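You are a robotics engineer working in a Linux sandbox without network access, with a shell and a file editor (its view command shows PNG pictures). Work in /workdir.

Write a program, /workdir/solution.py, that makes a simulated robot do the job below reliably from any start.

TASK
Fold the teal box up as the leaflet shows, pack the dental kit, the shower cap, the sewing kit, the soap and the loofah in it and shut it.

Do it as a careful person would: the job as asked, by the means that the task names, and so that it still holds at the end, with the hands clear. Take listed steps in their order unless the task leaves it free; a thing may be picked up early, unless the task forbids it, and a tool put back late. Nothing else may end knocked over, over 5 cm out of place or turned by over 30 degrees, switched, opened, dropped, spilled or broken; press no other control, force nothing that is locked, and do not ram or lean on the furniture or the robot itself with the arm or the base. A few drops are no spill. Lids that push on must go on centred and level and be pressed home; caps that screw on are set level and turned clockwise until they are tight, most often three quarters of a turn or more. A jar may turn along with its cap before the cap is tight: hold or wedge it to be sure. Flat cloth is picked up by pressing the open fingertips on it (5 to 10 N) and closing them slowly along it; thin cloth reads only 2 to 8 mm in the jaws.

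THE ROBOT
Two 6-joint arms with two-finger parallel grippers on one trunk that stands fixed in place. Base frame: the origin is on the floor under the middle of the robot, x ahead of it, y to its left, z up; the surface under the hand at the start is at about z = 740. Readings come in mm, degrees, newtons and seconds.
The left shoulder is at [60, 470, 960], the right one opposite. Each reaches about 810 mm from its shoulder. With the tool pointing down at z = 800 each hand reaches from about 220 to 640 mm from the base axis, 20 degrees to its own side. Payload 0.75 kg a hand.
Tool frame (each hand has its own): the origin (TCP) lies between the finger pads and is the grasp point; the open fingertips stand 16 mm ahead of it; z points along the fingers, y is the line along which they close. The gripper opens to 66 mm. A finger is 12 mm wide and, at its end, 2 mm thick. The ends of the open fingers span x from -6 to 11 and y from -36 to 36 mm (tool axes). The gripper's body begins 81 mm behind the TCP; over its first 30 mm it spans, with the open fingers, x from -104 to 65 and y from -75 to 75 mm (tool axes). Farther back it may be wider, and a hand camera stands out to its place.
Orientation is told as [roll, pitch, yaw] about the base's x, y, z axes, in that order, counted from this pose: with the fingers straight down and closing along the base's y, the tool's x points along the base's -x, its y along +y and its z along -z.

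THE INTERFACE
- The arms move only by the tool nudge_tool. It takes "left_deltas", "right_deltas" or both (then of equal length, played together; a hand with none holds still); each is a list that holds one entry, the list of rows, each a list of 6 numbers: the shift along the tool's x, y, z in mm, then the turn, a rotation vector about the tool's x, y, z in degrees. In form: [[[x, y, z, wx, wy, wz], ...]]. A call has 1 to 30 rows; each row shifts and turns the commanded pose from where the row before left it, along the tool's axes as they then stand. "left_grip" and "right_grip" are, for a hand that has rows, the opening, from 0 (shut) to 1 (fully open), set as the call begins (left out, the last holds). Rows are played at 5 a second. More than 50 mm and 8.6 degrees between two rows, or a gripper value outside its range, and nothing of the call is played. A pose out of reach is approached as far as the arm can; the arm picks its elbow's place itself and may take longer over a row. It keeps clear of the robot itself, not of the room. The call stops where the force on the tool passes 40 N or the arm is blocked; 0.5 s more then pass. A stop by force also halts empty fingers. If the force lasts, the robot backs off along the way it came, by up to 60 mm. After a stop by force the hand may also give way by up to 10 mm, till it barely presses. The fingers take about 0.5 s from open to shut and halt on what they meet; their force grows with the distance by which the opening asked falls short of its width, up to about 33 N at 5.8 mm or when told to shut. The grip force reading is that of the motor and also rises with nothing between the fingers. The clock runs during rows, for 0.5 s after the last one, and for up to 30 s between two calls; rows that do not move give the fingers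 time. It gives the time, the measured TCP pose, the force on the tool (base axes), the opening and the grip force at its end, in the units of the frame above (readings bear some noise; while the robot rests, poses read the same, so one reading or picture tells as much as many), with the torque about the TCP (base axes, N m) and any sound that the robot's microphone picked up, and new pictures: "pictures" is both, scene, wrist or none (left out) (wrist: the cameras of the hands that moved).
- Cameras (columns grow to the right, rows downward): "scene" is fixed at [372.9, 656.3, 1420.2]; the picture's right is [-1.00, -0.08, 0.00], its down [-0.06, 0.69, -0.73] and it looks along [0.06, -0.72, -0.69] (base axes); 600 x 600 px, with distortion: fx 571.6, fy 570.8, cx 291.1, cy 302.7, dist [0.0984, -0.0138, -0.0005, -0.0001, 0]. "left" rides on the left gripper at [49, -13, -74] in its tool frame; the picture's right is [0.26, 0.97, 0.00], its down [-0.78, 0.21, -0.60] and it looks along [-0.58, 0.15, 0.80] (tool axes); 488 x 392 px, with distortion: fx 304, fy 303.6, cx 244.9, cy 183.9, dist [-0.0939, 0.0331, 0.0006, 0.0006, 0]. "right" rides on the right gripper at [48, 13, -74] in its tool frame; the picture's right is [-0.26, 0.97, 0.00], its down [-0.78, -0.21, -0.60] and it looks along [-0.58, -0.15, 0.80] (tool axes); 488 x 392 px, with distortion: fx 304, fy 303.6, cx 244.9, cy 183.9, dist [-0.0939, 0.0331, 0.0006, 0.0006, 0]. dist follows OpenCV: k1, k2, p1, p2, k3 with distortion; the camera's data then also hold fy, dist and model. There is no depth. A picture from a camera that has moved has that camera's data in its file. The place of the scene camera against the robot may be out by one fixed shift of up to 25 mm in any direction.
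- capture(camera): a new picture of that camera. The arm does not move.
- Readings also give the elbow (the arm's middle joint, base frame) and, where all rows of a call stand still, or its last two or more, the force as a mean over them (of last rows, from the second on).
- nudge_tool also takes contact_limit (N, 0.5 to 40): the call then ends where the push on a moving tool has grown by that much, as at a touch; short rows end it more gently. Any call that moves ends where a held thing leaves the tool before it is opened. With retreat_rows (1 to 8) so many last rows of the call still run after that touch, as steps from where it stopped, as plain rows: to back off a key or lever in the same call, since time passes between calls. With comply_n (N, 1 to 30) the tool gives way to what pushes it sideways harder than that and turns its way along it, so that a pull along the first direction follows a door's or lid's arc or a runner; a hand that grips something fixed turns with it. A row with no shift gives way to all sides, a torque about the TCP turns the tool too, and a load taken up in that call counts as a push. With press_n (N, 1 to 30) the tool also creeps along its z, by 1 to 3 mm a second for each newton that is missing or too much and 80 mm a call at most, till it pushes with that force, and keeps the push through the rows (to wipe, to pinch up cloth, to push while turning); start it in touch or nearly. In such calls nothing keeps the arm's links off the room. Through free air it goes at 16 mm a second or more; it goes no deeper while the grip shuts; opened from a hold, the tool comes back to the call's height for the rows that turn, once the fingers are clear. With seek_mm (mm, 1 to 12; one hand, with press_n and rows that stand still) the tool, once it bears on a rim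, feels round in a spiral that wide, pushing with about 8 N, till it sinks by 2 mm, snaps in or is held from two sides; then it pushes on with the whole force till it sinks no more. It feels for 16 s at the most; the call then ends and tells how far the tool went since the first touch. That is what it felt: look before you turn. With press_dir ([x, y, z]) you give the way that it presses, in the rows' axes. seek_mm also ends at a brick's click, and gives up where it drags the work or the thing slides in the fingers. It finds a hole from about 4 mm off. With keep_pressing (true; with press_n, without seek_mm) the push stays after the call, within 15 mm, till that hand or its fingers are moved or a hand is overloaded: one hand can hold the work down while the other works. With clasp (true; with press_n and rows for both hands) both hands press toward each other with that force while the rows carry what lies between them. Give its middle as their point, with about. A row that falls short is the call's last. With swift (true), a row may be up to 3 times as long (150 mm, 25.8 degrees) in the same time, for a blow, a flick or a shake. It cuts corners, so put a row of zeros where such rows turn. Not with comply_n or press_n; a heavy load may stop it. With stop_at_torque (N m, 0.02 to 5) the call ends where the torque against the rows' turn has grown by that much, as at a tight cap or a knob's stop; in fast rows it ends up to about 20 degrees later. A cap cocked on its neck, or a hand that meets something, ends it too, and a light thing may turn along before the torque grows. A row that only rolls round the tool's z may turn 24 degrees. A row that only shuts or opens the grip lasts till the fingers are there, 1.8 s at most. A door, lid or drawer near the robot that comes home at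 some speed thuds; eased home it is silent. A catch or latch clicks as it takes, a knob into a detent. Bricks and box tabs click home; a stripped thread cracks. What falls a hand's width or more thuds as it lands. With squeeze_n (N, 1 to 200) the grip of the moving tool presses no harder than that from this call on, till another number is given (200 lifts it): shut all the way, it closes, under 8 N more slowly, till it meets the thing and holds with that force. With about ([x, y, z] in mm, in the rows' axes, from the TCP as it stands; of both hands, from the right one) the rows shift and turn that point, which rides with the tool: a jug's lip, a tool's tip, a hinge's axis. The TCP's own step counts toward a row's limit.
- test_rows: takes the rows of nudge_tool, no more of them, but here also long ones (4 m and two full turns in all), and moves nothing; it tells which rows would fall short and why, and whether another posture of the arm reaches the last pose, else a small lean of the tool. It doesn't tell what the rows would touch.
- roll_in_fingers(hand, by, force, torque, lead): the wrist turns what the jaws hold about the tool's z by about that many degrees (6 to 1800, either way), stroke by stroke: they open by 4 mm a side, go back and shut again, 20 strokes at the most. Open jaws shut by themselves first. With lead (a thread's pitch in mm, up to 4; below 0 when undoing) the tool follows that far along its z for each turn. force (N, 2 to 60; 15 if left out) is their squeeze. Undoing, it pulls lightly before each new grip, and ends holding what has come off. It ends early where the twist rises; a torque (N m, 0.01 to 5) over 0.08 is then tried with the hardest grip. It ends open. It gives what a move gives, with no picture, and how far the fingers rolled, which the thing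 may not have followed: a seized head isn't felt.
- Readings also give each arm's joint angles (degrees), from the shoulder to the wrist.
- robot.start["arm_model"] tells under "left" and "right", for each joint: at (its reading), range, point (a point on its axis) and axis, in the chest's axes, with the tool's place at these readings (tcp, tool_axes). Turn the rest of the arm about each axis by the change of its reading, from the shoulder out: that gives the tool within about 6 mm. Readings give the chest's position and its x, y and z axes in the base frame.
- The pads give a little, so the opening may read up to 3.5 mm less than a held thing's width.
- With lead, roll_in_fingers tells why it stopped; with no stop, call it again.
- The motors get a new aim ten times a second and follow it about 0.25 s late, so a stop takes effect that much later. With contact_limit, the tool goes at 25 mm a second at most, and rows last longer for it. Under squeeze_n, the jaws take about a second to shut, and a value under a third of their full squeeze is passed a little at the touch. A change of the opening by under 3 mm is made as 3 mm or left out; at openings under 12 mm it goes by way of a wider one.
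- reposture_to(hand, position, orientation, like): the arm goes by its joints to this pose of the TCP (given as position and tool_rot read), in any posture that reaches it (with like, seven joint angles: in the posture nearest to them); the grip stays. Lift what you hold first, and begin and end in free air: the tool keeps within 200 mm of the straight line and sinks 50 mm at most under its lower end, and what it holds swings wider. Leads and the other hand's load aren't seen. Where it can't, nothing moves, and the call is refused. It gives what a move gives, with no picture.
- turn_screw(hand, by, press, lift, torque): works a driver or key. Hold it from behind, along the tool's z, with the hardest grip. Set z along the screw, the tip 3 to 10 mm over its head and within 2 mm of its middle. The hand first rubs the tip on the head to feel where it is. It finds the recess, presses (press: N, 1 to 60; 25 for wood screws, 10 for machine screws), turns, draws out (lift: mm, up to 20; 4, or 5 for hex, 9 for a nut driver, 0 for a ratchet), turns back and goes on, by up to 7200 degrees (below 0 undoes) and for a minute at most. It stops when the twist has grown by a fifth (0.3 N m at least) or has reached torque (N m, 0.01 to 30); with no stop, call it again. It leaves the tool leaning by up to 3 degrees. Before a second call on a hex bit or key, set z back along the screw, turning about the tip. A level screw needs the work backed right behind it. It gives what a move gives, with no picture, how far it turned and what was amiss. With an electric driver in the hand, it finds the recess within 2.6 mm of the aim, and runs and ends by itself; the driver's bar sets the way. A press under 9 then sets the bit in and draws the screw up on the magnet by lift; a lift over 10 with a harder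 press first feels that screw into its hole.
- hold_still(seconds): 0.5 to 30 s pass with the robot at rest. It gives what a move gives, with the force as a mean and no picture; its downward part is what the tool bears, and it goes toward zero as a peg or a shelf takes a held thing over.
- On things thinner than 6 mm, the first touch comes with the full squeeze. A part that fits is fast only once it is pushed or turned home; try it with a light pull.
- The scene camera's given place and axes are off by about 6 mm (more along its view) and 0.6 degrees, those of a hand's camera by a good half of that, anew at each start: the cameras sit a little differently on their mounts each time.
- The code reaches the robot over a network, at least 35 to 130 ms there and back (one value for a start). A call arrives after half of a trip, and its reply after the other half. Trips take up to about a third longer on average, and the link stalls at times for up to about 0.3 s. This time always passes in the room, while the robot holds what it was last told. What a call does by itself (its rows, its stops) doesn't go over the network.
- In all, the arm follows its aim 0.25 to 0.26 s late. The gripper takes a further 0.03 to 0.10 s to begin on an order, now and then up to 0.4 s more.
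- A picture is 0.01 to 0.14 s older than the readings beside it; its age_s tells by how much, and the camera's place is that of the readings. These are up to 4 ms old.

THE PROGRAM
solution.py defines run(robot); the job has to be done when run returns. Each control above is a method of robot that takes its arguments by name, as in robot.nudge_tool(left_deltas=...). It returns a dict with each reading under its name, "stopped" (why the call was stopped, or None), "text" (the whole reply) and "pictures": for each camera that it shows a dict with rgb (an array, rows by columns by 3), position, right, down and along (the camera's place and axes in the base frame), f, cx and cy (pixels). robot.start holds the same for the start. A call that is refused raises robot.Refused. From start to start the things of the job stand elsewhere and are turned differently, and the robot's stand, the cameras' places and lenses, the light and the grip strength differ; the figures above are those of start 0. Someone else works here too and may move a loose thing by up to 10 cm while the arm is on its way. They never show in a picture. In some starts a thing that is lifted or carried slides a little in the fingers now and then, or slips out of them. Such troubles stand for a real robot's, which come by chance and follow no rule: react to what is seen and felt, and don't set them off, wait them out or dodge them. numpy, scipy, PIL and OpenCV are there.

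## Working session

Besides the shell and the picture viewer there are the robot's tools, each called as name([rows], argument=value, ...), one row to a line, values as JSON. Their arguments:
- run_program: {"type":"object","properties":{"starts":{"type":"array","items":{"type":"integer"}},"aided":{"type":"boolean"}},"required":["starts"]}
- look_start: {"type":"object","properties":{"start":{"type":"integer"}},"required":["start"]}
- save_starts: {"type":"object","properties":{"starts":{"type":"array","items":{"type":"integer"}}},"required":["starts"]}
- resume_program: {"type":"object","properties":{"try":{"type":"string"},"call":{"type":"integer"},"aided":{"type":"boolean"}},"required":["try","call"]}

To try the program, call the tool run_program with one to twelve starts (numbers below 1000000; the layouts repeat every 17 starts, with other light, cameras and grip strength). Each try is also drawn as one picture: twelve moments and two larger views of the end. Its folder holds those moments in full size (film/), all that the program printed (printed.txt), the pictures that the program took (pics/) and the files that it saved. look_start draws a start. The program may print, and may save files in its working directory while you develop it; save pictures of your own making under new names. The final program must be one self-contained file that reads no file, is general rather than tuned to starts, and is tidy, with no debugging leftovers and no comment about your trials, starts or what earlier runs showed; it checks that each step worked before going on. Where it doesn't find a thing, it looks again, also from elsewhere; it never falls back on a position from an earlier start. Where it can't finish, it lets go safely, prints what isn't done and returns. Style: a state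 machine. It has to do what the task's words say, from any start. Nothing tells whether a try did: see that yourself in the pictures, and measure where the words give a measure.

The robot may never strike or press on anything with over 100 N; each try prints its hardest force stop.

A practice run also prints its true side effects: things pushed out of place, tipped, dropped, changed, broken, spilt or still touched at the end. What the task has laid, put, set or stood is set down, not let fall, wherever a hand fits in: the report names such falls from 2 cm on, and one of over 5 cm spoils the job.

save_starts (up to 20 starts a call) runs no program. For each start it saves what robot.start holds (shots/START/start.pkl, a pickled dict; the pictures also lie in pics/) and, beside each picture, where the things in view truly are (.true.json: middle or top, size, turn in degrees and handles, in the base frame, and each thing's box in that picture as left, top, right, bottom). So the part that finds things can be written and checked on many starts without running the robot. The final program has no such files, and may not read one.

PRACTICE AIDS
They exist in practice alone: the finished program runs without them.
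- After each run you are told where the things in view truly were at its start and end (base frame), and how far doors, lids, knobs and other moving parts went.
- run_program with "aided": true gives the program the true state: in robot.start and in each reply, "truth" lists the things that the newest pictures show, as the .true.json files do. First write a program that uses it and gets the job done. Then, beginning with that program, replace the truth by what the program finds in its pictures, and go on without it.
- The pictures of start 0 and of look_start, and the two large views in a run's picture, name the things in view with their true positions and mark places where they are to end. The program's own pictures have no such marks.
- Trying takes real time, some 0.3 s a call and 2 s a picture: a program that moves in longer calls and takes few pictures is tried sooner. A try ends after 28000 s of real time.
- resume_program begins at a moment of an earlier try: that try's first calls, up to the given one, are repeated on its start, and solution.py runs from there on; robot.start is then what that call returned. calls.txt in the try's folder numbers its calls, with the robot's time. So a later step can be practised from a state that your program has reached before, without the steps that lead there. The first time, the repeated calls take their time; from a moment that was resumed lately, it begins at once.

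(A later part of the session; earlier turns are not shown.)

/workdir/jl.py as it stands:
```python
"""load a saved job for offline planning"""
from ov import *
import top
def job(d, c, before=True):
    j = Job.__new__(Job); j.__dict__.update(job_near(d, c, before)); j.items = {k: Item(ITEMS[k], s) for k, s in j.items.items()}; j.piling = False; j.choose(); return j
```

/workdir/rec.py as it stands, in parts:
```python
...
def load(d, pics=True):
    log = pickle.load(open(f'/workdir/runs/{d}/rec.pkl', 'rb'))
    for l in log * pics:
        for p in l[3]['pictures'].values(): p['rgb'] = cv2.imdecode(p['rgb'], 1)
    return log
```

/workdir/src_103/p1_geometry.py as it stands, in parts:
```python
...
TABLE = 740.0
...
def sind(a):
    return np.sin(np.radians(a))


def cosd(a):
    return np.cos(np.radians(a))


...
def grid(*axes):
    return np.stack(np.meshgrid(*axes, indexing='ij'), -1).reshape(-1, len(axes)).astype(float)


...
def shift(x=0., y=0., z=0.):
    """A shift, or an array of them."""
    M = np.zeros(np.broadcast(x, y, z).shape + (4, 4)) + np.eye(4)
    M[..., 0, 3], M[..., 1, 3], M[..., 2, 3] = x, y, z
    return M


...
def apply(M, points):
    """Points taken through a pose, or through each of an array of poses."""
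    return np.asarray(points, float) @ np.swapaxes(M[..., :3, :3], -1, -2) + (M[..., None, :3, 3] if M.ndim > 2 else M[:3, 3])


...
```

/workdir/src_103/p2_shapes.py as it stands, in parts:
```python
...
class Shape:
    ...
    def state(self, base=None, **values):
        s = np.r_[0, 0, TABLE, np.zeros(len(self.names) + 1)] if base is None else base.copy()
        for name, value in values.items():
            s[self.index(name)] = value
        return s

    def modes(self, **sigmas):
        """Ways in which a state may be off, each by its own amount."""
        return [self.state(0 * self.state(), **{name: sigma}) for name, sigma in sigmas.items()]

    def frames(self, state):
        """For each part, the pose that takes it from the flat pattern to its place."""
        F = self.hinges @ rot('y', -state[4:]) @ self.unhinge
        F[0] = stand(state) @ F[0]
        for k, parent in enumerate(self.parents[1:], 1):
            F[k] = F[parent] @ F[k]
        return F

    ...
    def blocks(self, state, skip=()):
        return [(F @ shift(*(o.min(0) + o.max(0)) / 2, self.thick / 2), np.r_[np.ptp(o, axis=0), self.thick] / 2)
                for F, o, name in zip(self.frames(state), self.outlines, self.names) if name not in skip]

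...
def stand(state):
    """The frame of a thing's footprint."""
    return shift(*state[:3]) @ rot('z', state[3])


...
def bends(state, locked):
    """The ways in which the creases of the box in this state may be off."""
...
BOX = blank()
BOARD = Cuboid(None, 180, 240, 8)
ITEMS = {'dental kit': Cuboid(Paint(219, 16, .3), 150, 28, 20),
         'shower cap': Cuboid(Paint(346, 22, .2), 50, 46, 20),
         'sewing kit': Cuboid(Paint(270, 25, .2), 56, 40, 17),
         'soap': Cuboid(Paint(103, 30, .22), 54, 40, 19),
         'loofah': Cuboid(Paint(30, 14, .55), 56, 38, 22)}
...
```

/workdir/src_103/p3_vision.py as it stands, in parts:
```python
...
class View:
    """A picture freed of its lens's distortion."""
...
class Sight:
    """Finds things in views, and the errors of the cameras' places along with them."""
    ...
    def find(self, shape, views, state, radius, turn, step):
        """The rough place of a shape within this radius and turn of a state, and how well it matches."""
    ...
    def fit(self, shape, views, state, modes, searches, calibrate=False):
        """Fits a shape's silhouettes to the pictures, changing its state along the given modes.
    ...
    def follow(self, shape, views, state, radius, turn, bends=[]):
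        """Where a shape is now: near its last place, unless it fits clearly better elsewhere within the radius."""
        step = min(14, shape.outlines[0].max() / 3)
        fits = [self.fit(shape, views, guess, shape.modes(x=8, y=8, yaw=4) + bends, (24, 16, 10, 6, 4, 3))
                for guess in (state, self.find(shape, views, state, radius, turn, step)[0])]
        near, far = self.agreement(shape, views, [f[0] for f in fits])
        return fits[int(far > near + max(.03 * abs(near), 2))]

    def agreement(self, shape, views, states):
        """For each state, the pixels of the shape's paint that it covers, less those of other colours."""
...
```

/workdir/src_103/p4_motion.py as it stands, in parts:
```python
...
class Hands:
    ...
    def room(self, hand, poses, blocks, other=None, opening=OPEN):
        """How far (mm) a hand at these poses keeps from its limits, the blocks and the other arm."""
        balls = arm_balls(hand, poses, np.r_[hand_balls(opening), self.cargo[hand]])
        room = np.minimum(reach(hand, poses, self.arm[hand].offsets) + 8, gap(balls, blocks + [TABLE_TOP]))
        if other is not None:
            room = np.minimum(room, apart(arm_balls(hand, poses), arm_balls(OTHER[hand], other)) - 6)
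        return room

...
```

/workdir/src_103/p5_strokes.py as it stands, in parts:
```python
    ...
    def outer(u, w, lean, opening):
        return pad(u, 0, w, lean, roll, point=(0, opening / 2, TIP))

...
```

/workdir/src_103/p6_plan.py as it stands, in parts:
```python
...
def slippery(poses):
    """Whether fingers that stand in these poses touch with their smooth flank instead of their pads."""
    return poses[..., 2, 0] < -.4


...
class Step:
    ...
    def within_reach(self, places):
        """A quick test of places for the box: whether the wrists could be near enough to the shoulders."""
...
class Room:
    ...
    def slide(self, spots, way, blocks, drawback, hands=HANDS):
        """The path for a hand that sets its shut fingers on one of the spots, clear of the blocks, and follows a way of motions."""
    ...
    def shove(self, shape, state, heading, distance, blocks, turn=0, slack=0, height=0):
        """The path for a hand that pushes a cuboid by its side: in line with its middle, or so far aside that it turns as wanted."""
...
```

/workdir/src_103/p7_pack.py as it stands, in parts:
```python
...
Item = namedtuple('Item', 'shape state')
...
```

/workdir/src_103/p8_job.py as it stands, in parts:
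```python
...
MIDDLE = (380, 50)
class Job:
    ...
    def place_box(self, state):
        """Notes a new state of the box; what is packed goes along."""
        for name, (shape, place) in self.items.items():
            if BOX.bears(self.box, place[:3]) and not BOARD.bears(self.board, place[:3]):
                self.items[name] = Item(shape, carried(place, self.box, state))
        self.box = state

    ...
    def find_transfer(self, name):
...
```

```bash
cd /workdir && cat ov.py top.py | head -70; ls runs/094_start132/*.pkl | tr '\n' ' '; sed -n '100,175p' src/p1_geometry.py
```

```text
"""ov.py run call... : the pictures of these calls with the outline of the job saved next after them (or before, with -b)"""
import sys, glob, re, rec, devjob
from tv import *
def job_near(d, c, before=False):
    ns = sorted(int(re.findall(r'job(\d+)', f)[0]) for f in glob.glob(f'/workdir/runs/{d}/job*.pkl'))
    n = next((n for n in ns[::-1] if n <= c), ns[0]) if before else next((n for n in ns if n >= c), ns[-1])
    return pickle.load(open(f'/workdir/runs/{d}/job{n}.pkl', 'rb'))
job_after = job_near
def at(L, c):
    return max(i for i, l in enumerate(L) if l[0] <= c)
def views_at(L, c):
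    c = at(L, c)
    r = next(l[3] for l in L[c::-1] if 'left_position' in l[3])
    return [View(k, dict(p, rgb=cv2.imdecode(p['rgb'], 1)), None if k == 'scene' else A(k, r)) for k, p in L[c][3]['pictures'].items()]
def true_box(L, c, like):
    T = {}
    for l in L[:at(L, c) + 1]: T.update({t['name'].replace('teal box ', ''): t for t in l[3].get('truth') or []})
    return BOX.state(like, **{n: T.get(devjob.tname(n, T), {}).get('now', 0) for n in BOX.names[1:]}), T
if __name__ == '__main__':
    before = '-b' in sys.argv; args = [a for a in sys.argv[1:] if a != '-b']
    d = args[0]; L = rec.load(d, False); ims = []
    for c in map(int, args[1:]):
        J = job_near(d, c, before)
        ims += [draw(J['sight'], v, [(BOX, J['box'])] + [(ITEMS[n], s) for n, s in J['items'].items()]) for v in views_at(L, c)]
    tile(ims, min(3, len(ims)), 1.3 if len(ims) < 4 else 1.1)
"""Top view of a job's state."""
from prog import *
def draw(j, extra=(), pts=(), name='v/a.png', scale=.6):
    W=int(1500*scale); H=int(1000*scale); im=np.full((H,W,3),255,np.uint8)
    def px(p): p=np.asarray(p); return np.int32(np.c_[(750-p[...,1])*scale,(950-p[...,0])*scale])
    def poly(p,c,fill=False):
        h=cv2.convexHull(px(p)); cv2.fillConvexPoly(im,h,c) if fill else cv2.polylines(im,[h],True,c,1)
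    def blocks(B,c,fill=False):
        for M,h in B: poly(apply(M,grid((-1,1),(-1,1),(-1,1))*h),c,fill)
    blocks([DECK],(220,220,220),True); blocks([(j.room.desk,np.r_[DESK,0])],(0,0,0)); blocks(j.room.fixtures,(90,90,90)); blocks(BOARD.blocks(j.board),(30,60,110))
    blocks(BOX.blocks(j.box),(140,140,0)); blocks(j.item_blocks(),(200,0,200),True); blocks(extra,(0,0,255))
    for at in SHOULDER.values():
        for r in (594,730): cv2.circle(im,tuple(map(int,px(at[None])[0])),int(r*scale),(0,180,0),1)
    for p,c in pts:
        for q in px(p): cv2.circle(im,tuple(map(int,q)),2,c,-1)
    return im
runs/094_start132/job129.pkl runs/094_start132/job153.pkl runs/094_start132/job180.pkl runs/094_start132/job206.pkl runs/094_start132/job218.pkl runs/094_start132/job24.pkl runs/094_start132/job244.pkl runs/094_start132/job279.pkl runs/094_start132/job317.pkl runs/094_start132/job333.pkl runs/094_start132/job361.pkl runs/094_start132/job373.pkl runs/094_start132/job406.pkl runs/094_start132/job437.pkl runs/094_start132/job469.pkl runs/094_start132/job482.pkl runs/094_start132/job507.pkl runs/094_start132/job542.pkl runs/094_start132/job56.pkl runs/094_start132/job562.pkl runs/094_start132/job584.pkl runs/094_start132/job606.pkl runs/094_start132/job629.pkl runs/094_start132/job651.pkl runs/094_start132/job656.pkl runs/094_start132/job687.pkl runs/094_start132/job84.pkl runs/094_start132/job97.pkl runs/094_start132/rec.pkl runs/094_start132/seen.pkl 
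def untwist(M):
    return np.r_[M[:3, 3], Rotation.from_matrix(M[:3, :3]).as_rotvec(degrees=True)]


def apply(M, points):
    """Points taken through a pose, or through each of an array of poses."""
    return np.asarray(points, float) @ np.swapaxes(M[..., :3, :3], -1, -2) + (M[..., None, :3, 3] if M.ndim > 2 else M[:3, 3])


def line(A, B, mm=25., deg=6., least=1):
    """Poses from A (left out) to B in equal steps."""
    d = untwist(inv(A) @ B)
    n = max(least, int(np.ceil(max(norm(d[:3]) / mm, norm(d[3:]) / deg) - 1e-9)))
    return [A @ twist(d * (i + 1) / n) for i in range(n)]


def gap(balls, blocks):
    """The least distance between balls (centres, radii) and blocks (pose, half sizes)."""
    centres, radii = balls
    least = np.full(centres.shape[:-2], 99.)
    for pose, half in blocks:
        d = abs((centres - pose[:3, 3]) @ pose[:3, :3]) - half
        deepest = np.maximum(np.maximum(d[..., 0], d[..., 1]), d[..., 2])
        least = np.minimum(least, (np.where(deepest < 0, deepest, norm(np.maximum(d, 0))) - radii).min(-1))
    return least


# ------------------------------------------------------------------ the arms

SHOULDER = {'left': np.array([60., 470, 960]), 'right': np.array([60., -470, 960])}
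UPPER_ARM, FOREARM, HAND, ELBOW_SET = 305.9, 300.0, 199.7, 11.3
TIP, OPEN = 16.0, 66.0
DOWN = np.diag([-1., 1., -1., 1.])
DECK = (shift(-328, 0, 336), np.array([500., 1000, 500]))
COLUMN = (shift(z=500), np.array([80., 80, 500]))
BODY = [DECK] + [(shift(*at[:2], 900), np.array([110., 110, 250])) for at in SHOULDER.values()]
TABLE_TOP = (shift(z=TABLE - 500), np.array([2000., 2000, 500]))


def mirrored(balls, middle):
    return np.r_[balls, np.multiply(balls, [1, -1, 1, 1]), middle].astype(float)


# Balls (x, y, z, radius in the tool frame) over the hull that the robot keeps clear of itself.
HULL = mirrored([[0, 35, 3, 11], [15, 55, -13, 0], [24, 56, -45, 5], [-25, 55, -39, 3], [27, 69, -77, 0], [-17, 69, -74, 5],
                 [-3, 73, -91, 8], [0, 28, -90, 8], [0, 42, -35, 12], [54, 21, -84, 6]],
                [[-96, 0, -115, 21], [-60, 0, -125, 14], [-25, 0, -141, 11], [0, 0, -125, 20], [2, 0, -166, 34], [1, 0, -206, 30]])


def hand_balls(opening):
    """Balls over the hand itself at this opening."""
    w = opening / 2
    return mirrored([[0, w + 2, 7, 7], [0, w + 4, -12, 11], [0, w + 8, -35, 17], [0, w + 12, -58, 23], [0, 60, -90, 17],
                     [0, 28, -92, 18], [46, 13, -88, 19]],
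                    [[-86, 0, -120, 28], [-45, 0, -125, 22], [0, 0, -125, 38], [0, 0, -165, 36], [0, 0, -205, 42]])


def placed(balls, M):
    return apply(M, balls[:, :3]), balls[:, 3]


def solve(hand, M):
    """Joint angles, elbow and wrist for tool poses."""
    wrist = M[..., :3, 3] - HAND * M[..., :3, 2]
    w = wrist - SHOULDER[hand]
    head = np.arctan2(w[..., 1], w[..., 0])
    bend = np.arccos(np.clip((norm(w) ** 2 - UPPER_ARM ** 2 - FOREARM ** 2) / (2 * UPPER_ARM * FOREARM), -1, 1))
    up = np.arctan2(norm(w[..., :2]), w[..., 2]) - np.arctan2(FOREARM * np.sin(bend), UPPER_ARM + FOREARM * np.cos(bend))
    c, s = np.cos(head)[..., None], np.sin(head)[..., None]
    elbow = SHOULDER[hand] + UPPER_ARM * np.concatenate([np.sin(up)[..., None] * c, np.sin(up)[..., None] * s, np.cos(up)[..., None]], -1)
    out, Y = c * M[..., 0, :3] + s * M[..., 1, :3], c * M[..., 1, :3] - s * M[..., 0, :3]
    c, s = np.cos(up + bend)[..., None], np.sin(up + bend)[..., None]
    X, Z = c * out - s * M[..., 2, :3], s * out + c * M[..., 2, :3]
    q = np.stack([head, up, bend, np.arctan2(Y[..., 2], X[..., 2]), np.arccos(np.clip(Z[..., 2], -1, 1)), np.arctan2(Z[..., 1], -Z[..., 0])], -1)
    return np.degrees(q) + [0, -ELBOW_SET, ELBOW_SET, 0, 0, 0], elbow, wrist
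```

```bash
cd /workdir && sed -n '1,60p' src/p3_vision.py; sed -n '/^def pressing/,/^def varied/p' src/p6_plan.py | head -80
```

```text
# ------------------------------------------------------------------ seeing

def hulls(mask):
    """The mask with each patch filled out to its convex hull, over lettering."""
    filled = np.zeros(mask.shape, np.uint8)
    joined = cv2.morphologyEx(np.uint8(mask), cv2.MORPH_CLOSE, np.ones((5, 5)))
    for patch in cv2.findContours(joined, cv2.RETR_EXTERNAL, cv2.CHAIN_APPROX_SIMPLE)[0]:
        cv2.fillConvexPoly(filled, cv2.convexHull(patch), 1)
    return filled > 0


def grown(seeds, mask):
    """The seeds with those patches of the mask that consist of them to a good part."""
    _, labels = cv2.connectedComponents(np.uint8(seeds | mask), connectivity=4)
    share = np.bincount(labels.ravel(), seeds.ravel()) / np.maximum(np.bincount(labels.ravel()), 1)
    return seeds | (share > .12)[labels]


class View:
    """A picture freed of its lens's distortion."""

    def __init__(self, camera, picture, arm=None):
        self.camera = camera
        self.K = np.array([[picture['f'], 0, picture['cx']], [0, picture.get('fy', picture['f']), picture['cy']], [0, 0, 1.]])
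        rgb = cv2.undistort(np.ascontiguousarray(picture['rgb']), self.K, np.array(picture.get('dist', np.zeros(5)), float))
        self.rgb = cv2.GaussianBlur(rgb.astype(np.float32), (0, 0), .7)
        self.given = rigid(picture['position'], np.column_stack([picture[k] for k in ('right', 'down', 'along')]))
        if arm:
            self.q, self.mount = arm.q, inv(arm.reported) @ self.given
        self.maps = {}

    def pose(self, errors):
        """Where the camera truly is, given the errors of its mount (6) and of its arm's joints (6)."""
        if self.camera == 'scene':
            return self.given @ twist(errors)
        return fk(self.camera, self.q + errors[6:]) @ self.mount @ twist(errors)

    def project(self, pose, points):
        p = (points - pose[:3, 3]) @ (pose[:3, :3] @ self.K.T)
        return p[..., :2] / np.maximum(p[..., 2:], 1e-3)

    def painted(self, paint):
        """How strongly each pixel shows the paint, and its verdict: 1 this paint, -1 another, about 0 if it cannot be told."""
        if paint not in self.maps:
            hue, saturation, value = cv2.split(cv2.cvtColor(self.rgb, cv2.COLOR_RGB2HSV))
            warm = self.rgb[..., 0] - self.rgb[..., 2]
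            coloured = saturation * value > .25 * value + 5
            if paint is None:
                strength, mine = -value, (value < 110) & (warm > .22 * value + 2)
            else:
                strength = self.rgb @ np.float32(cosd(paint.hue - np.array([0, 120, 240])) * 2 / 3)
                mine = (abs(wrap(hue - paint.hue)) < paint.slack) & (saturation * value > paint.saturation * value + 4)
            other = (value > 110) | (warm > .2 * value + 2) | coloured
            if paint and paint.glossy:
                mine = grown(mine, (abs(wrap(hue - paint.hue)) < paint.slack) & (saturation > paint.saturation * np.interp(value, (170, 220), (1, .4))))
                other = np.where(other & (value < 230), 1, .2) * ~hulls(mine)
            self.maps = {paint: (strength, np.where(mine, 1, -1. * other).astype(np.float32))}
        return self.maps[paint]

    def warmth(self):
def pressing(spots, tilts):
    """Poses in which the shut fingers stand on these spots, with the spot and the tilt of each."""
    turns = np.r_[grid([0], [0], range(0, 360, 90)), grid(range(0, 360, 45), tilts, range(0, 360, 90))]
    heading, tilt, spin = np.tile(turns, (len(spots), 1)).T
    spots = np.repeat(spots, len(turns), 0)
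    return shift(*spots.T) @ shift(z=5 * sind(tilt)) @ rot('z', heading) @ rot('y', tilt) @ rot('z', spin) @ shift(z=TIP) @ DOWN, spots, tilt


def snagging(poses):
    """Whether fingers in these poses lie so flat that their thin ends would catch in the card."""
    return abs(poses[..., 2, 1]) > .6


def slippery(poses):
    """Whether fingers that stand in these poses touch with their smooth flank instead of their pads."""
    return poses[..., 2, 0] < -.4


def poking(poses, normal):
    """Whether fingers that push along the normal in these poses touch with their smooth ends."""
    return poses[..., :3, 2] @ normal > .2


def places_of(rows):
    """The frames of footprints at rows of x, y and yaw."""
    return shift(rows[..., 0], rows[..., 1], TABLE) @ rot('z', rows[..., 2])


def tipping(state, tilt):
    """The states of the box while it is rocked about its back crease to this tilt."""
    return [BOX.state(state, tilt=t) for t in np.linspace(state[4], tilt, int(np.ceil(abs(tilt - state[4]) / 4)) + 1)]


def wall_grips(state):
    """Poses that pinch a standing wall of the box, in the frame of its base, each with a cost."""
    walls = [(side, 0, state[BOX.index(side)]) for side in SIDES if state[BOX.index(side)] > STANDING]
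    if state[BOX.index('top')] > 80:
        walls.append(('front', -3.4, 90))
    level = BOX.state(unplaced(state), tilt=0)
    grips = [(BOX.crease(level, wall) @ rot('y', 90 - angle) @ pad(u, v, 30, roll=roll, point=MID) @ rot('z', flip),
              abs(v) / 25 + abs(roll) / 10 + 5 * (wall == 'front'))
             for wall, u, angle in walls for v, roll, flip in grid((-45, 0, 45), range(-45, 46, 15), (0, 180))]
    lid = BOX.blocks(level, TRAY + ['base'])
    return [(pose, cost) for pose, cost in grips if gap(placed(hand_balls(36), pose @ shift(z=np.array([0, -30, -60]))), lid).min() > 3]


class Step:
    """One fold of the box in this state: the strokes that make it, and where the other hand may hold the box down.

    All is given in the frame of the box's footprint.
    """

    def __init__(self, name, state):
        self.name = name
        self.before = BOX.state(unplaced(state), tilt=state[BOX.index('back')] * (name in LID_PARTS + ['back']))
        self.strokes, self.spots, self.press, self.tilts = [], None, 0, (20, 35, 50)
        self.swept, self.failures, self.share, self.tolerance = [], [], .8, 6
        kind = ('side' if name in SIDES else 'ear' if name in EARS else 'lid_part' if name in LID_PARTS else name)
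        self.after = BOX.state(self.before, **getattr(self, 'design_' + kind)())
        self.states = [self.before, *self.swept, self.after]
        self.keys = np.array([key_poses(stroke) for stroke in self.strokes])
        self.cost = np.array([[s.cost] for s in self.strokes], float)
        self.pair = 99 + 0 * self.cost
        if self.press:
            self.choose_holds()

    def vary(self, failures, slips):
        """Has what has failed tried in another way, and a hand that has slipped off the front wall stand farther in."""
        self.cost = varied(self.cost, failures)
        if self.name == 'shut':
            self.holds = shift(y=min(slips, 3)) @ self.holds

    def angle(self, part):
        return self.before[BOX.index(part)]

    def achieved(self, state, lenient):
        """Whether the box in this state shows the fold."""
        def angle(*parts):
            return sum(state[BOX.index(part)] for part in parts)
```

```bash
cd /workdir && cat > r255.py <<'E'
from jl import *
import json
def scene(run, n):
    d = json.load(open(f'/workdir/runs/{run}/pics/{n}_scene.json')); d['rgb'] = cv2.imread(f'/workdir/runs/{run}/pics/{n}_scene.png')[..., ::-1]
    return View('scene', d)
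if __name__ == '__main__':
    for c in (482, 507, 542, 562, 584, 606):
        j = job('094_start132', c); print(c, j.box[:5].round(), j.done & set(ITEMS), {k: v.state[:4].round().tolist() for k, v in j.items.items()})
    j = job('094_start132', 542); s = Sight()
    for n in (604, 619, 629, 712):
        v = [scene('105_start255013', n)]
        found = [s.find(BOX, v, np.r_[MIDDLE, TABLE, yaw, 0, j.box[5:]], 350, 30, 18)[0] for yaw in range(0, 360, 60)]
        b = found[np.argmax(s.agreement(BOX, v, found))]
        b = s.fit(BOX, v, b, BOX.modes(x=3, y=3, yaw=1) + j.bends(b), (12, 8, 5, 3, 3))[0]
        print(n, b.round().tolist())
    for n in (619, 623, 629, 712):
        print(n, s.follow(ITEMS['dental kit'], [scene('105_start255013', n)], np.array([230., 423, TABLE, 88, 0]), 120, 90)[::2])
E
python3 r255.py
```

```text
482 [335.  19. 740. -20.   0.] set() {'dental kit': [639.0, -48.0, 748.0, -30.0], 'shower cap': [557.0, -95.0, 748.0, -30.0], 'sewing kit': [639.0, -142.0, 748.0, -30.0], 'soap': [513.0, -173.0, 748.0, -30.0], 'loofah': [594.0, -219.0, 748.0, -30.0]}
507 [333.  20. 740. -21.   0.] {'sewing kit'} {'dental kit': [639.0, -48.0, 748.0, -30.0], 'shower cap': [557.0, -95.0, 748.0, -30.0], 'sewing kit': [372.0, 15.0, 743.0, -110.0], 'soap': [513.0, -173.0, 748.0, -30.0], 'loofah': [594.0, -219.0, 748.0, -30.0]}
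542 [343.  27. 740. -14.   0.] {'sewing kit'} {'dental kit': [645.0, 74.0, 748.0, -32.0], 'shower cap': [560.0, 31.0, 748.0, -32.0], 'sewing kit': [382.0, 27.0, 743.0, -104.0], 'soap': [513.0, -43.0, 748.0, -32.0], 'loofah': [594.0, -95.0, 748.0, -33.0]}
562 [343.  27. 740. -14.   0.] {'sewing kit'} {'dental kit': [278.0, 435.0, 740.0, 89.0], 'shower cap': [560.0, 31.0, 748.0, -32.0], 'sewing kit': [382.0, 27.0, 743.0, -104.0], 'soap': [513.0, -43.0, 748.0, -32.0], 'loofah': [594.0, -95.0, 748.0, -33.0]}
584 [344.  27. 740. -14.   0.] {'dental kit', 'sewing kit'} {'dental kit': [357.0, 93.0, 743.0, -14.0], 'shower cap': [560.0, 31.0, 748.0, -32.0], 'sewing kit': [383.0, 27.0, 743.0, -103.0], 'soap': [513.0, -43.0, 748.0, -32.0], 'loofah': [594.0, -95.0, 748.0, -33.0]}
606 [343.  27. 740. -13.   0.] {'loofah', 'dental kit', 'sewing kit'} {'dental kit': [356.0, 92.0, 743.0, -14.0], 'shower cap': [560.0, 31.0, 748.0, -32.0], 'sewing kit': [382.0, 27.0, 743.0, -103.0], 'soap': [513.0, -43.0, 748.0, -32.0], 'loofah': [315.0, 55.0, 743.0, -15.0]}
604 [352.0, 31.0, 740.0, -12.0, 0.0, 90.0, 90.0, 90.0, 23.0, -0.0, 49.0, 90.0, 90.0, 90.0, 100.0, 90.0, 90.0, 90.0, 98.0]
619 [352.0, 28.0, 740.0, -12.0, 0.0, 90.0, 90.0, 90.0, 20.0, -1.0, 48.0, 90.0, 90.0, 90.0, 100.0, 90.0, 90.0, 90.0, 98.0]
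629 [352.0, 28.0, 740.0, -11.0, 0.0, 90.0, 90.0, 90.0, 24.0, -0.0, 57.0, 90.0, 90.0, 90.0, 100.0, 90.0, 90.0, 90.0, 98.0]
712 [306.0, 206.0, 740.0, -7.0, 0.0, 90.0, 90.0, 90.0, 25.0, -0.0, 47.0, 90.0, 90.0, 90.0, 100.0, 90.0, 90.0, 90.0, 98.0]Traceback (most recent call last):
  File "/workdir/r255.py", line 17, in <module>
    print(n, s.follow(ITEMS['dental kit'], [scene('105_start255013', n)], np.array([230., 423, TABLE, 88, 0]), 120, 90)[::2])
             ~~~~~~~~^^^^^^^^^^^^^^^^^^^^^^^^^^^^^^^^^^^^^^^^^^^^^^^^^^^^^^^^^^^^^^^^^^^^^^^^^^^^^^^^^^^^^^^^^^^^^^^^^^
  File "/workdir/prog.py", line 641, in follow
    fits = [self.fit(shape, views, guess, shape.modes(x=8, y=8, yaw=4) + bends, (24, 16, 10, 6, 4, 3))
            ~~~~~~~~^^^^^^^^^^^^^^^^^^^^^^^^^^^^^^^^^^^^^^^^^^^^^^^^^^^^^^^^^^^^^^^^^^^^^^^^^^^^^^^^^^
  File "/workdir/prog.py", line 624, in fit
    shown = self.unscreened(shape, pose[:3, 3], points[n] + 2 * out)
  File "/workdir/prog.py", line 534, in unscreened
    return ~BOX.covers(self.screen, eye, points - eye, .995)
            ~~~~~~~~~~^^^^^^^^^^^^^^^^^^^^^^^^^^^^^^^^^^^^^^
  File "/workdir/prog.py", line 300, in covers
    start = np.einsum('kji,kj->ki', frames[:, :3, :3], eye - frames[:, :3, 3])[:, None]
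                                    ~~~~~~^^^^^^^^^^^
TypeError: 'NoneType' object is not subscriptable
```

```bash
cd /workdir && sed -n '175,235p' src/p1_geometry.py; cat > r256.py <<'E'
from r255 import *
import time
j = job('094_start132', 562); s = Sight()
j.place_box(np.array([352.0, 28.0, 740.0, -11.0, 0.0, 90.0, 90.0, 90.0, 24.0, -0.0, 50.0, 90.0, 90.0, 90.0, 100.0, 90.0, 90.0, 90.0, 98.0]))
s.screen = BOX.frames(j.box)
for n in (619, 623, 629, 712):
    print(n, s.follow(ITEMS['dental kit'], [scene('105_start255013', n)], np.array([230., 423, TABLE, 88, 0]), 120, 90)[::2])
shape = ITEMS['dental kit']; print(shape.size, {k: v.size for k, v in ITEMS.items()})
for x in (185, 195, 205, 215, 225, 240, 260, 278):
    j.items['dental kit'] = Item(shape, np.array([x, 423, TABLE, 88, 0.]))
    st = j.items['dental kit'].state
    spots = apply(stand(st), grid((-50, -25, 0, 25, 50), [0], [shape.size[2]]))
    res = []
    for heading in (0, -45, -90):
        d = j.room.slide(spots, shift(*np.outer([cosd(heading), sind(heading), 0], np.linspace(0, 60, 9))), j.blocks('dental kit'), lambda P: 99 * slippery(P))
        res.append(bool(d))
    print(x, j.within_reach('dental kit'), bool(j.find_transfer('dental kit')), res, [bool(j.room.shove(shape, st, 88 + h, 60, j.blocks('dental kit'), height=8)) for h in (0, 90, 180, 270)])
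E
python3 r256.py
```

```text
    return np.degrees(q) + [0, -ELBOW_SET, ELBOW_SET, 0, 0, 0], elbow, wrist


def ik(hand, M):
    return solve(hand, M)[0]


def links(hand, q):
    """The frames of waist, elbow, forearm, wrist and tool at these joint angles."""
    q = np.moveaxis(np.asarray(q, float), -1, 0)
    waist = shift(*SHOULDER[hand]) @ rot('z', q[0])
    elbow = waist @ rot('y', q[1] + ELBOW_SET) @ shift(z=UPPER_ARM)
    fore = elbow @ rot('y', q[2] - ELBOW_SET) @ shift(z=FOREARM) @ rot('z', q[3])
    wrist = fore @ rot('y', q[4])
    return waist, elbow, fore, wrist, wrist @ rot('z', q[5]) @ shift(z=HAND)


def fk(hand, q):
    return links(hand, q)[-1]


def arm_balls(hand, M, balls=HULL):
    """Balls over hand, forearm and upper arm."""
    _, elbow, wrist = solve(hand, M)
    t = np.arange(1, 7)[:, None] / 6
    fore = wrist[..., None, :] + t * (elbow - wrist)[..., None, :]
    upper = elbow[..., None, :] + t[:4] * (SHOULDER[hand] - elbow)[..., None, :]
    return np.concatenate([apply(M, balls[:, :3]), fore, upper], -2), np.r_[balls[:, 3], [33] * 5, 48, [38] * 4]


def reach(hand, M, offsets, sunk=0):
    """The room (about mm) left to the ends of the joints and to the robot's body.

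    The joints are off by the offsets, and the command of a hand that presses is sunk below its pose.
    """
    q, _, wrist = solve(hand, M)
    q, span = q - offsets, norm(wrist - SHOULDER[hand])
    joints = np.minimum.reduce([596 - span, span - 170, 3 * (67.5 - q[..., 1]), 3 * (150 - abs(q[..., 3])),
                                3 * (121 - q[..., 4]), 3 * (q[..., 4] - 12), 3 * (167 - abs(q[..., 5]))])
    body = np.array(gap(placed(HULL, shift(z=-sunk) @ M), BODY) + 8)
    near = (joints > -10) & (body > 0) & (body < 60)
    body[near] = np.minimum(body[near], gap(placed(HULL, shift(z=-sunk) @ fk(hand, q[near])), BODY))
    return np.minimum(joints + 10, body)


def unbroken(hand, paths):
    """Whether the joints can follow these paths without a jump."""
    return (abs(np.diff(ik(hand, paths), axis=-2)) < 90).all((-1, -2))


def apart(first, second):
    """The room between two sets of balls, less what the robot keeps between its arms."""
    (A, a), (B, b) = first, second
    return (norm(A[..., :, None, :] - B[..., None, :, :]) - a[:, None] - b).min((-1, -2)) - 10
619 (array([282.2, 433.5, 740. , 104.3,   0. ]), 10)
623 (array([283.9, 516.3, 740. ,  92.2,   0. ]), 10)
629 (array([199.1, 437.7, 740. ,  88.5,   0. ]), 60)
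712 (array([198.9, 437.9, 740. ,  88.3,   0. ]), 60)
[150.  28.  20.] {'dental kit': array([150.,  28.,  20.]), 'shower cap': array([50., 46., 20.]), 'sewing kit': array([56., 40., 17.]), 'soap': array([54., 40., 19.]), 'loofah': array([56., 38., 22.])}
185 -inf False [True, True, True] [False, False, True, False]
195 -inf False [True, True, True] [False, False, True, False]
205 -inf False [True, True, True] [False, False, False, False]
215 -inf False [True, True, True] [False, False, True, False]
225 -inf False [True, True, True] [False, False, True, True]
240 2.0574965031437014 True [True, True, True] [False, True, True, True]
260 12.458791513144945 True [True, True, True] [True, True, True, True]
278 20.0 True [True, True, True] [True, True, True, True]
```

```bash
cd /workdir && ls -t *.py *.sh | head -60 | tr '\n' ' '; echo; for d in runs/09[0-9]* runs/10[0-2]*; do n=$(ls $d | grep -c 'job.*pkl'); s=${d##*start}; [ $n -gt 15 ] && echo -n "${d#runs/}($((s % 17))) "; done
```

```text
r256.py r255.py ends.py good103.py solution.py prog.py jt.py t1.py fc.sh devjob.py mem.py t2.py dream.py flow.sh pushes.py fronts.py good084.py its2.py its.py pur.py t3.py moves.py jl.py e7.py vd.py e6.py shuts.py stops.py e5.py t11.py e4.py good080.py vb.py e3.py e2.py e1.py top.py good077.py world.py stats.py hold.py vi.py t10.py t9.py patch1.py fing.py sh.py st.sh bg.sh rec.py ed.py ov.py ph.py drift2.py dev_solution.py exp1.py drift.py t8.py odd.py calls.sh 
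091_start79(11) 091_start81(13) 091_start82(14) 091_start84(16) 091_start87(2) 091_start93(8) 091_start94(9) 091_start97(12) 092_start104(2) 092_start108(6) 092_start110(8) 092_start111(9) 092_start114(12) 092_start127(8) 092_start128(9) 092_start131(12) 094_start122(3) 094_start124(5) 094_start129(10) 094_start130(11) 094_start132(13) 094_start133(14) 094_start135(16) 094_start145(9) 097_start119(0) 097_start121(2) 097_start123(4) 097_start125(6) 097_start126(7) 097_start134(15) 097_start144(8) 
```

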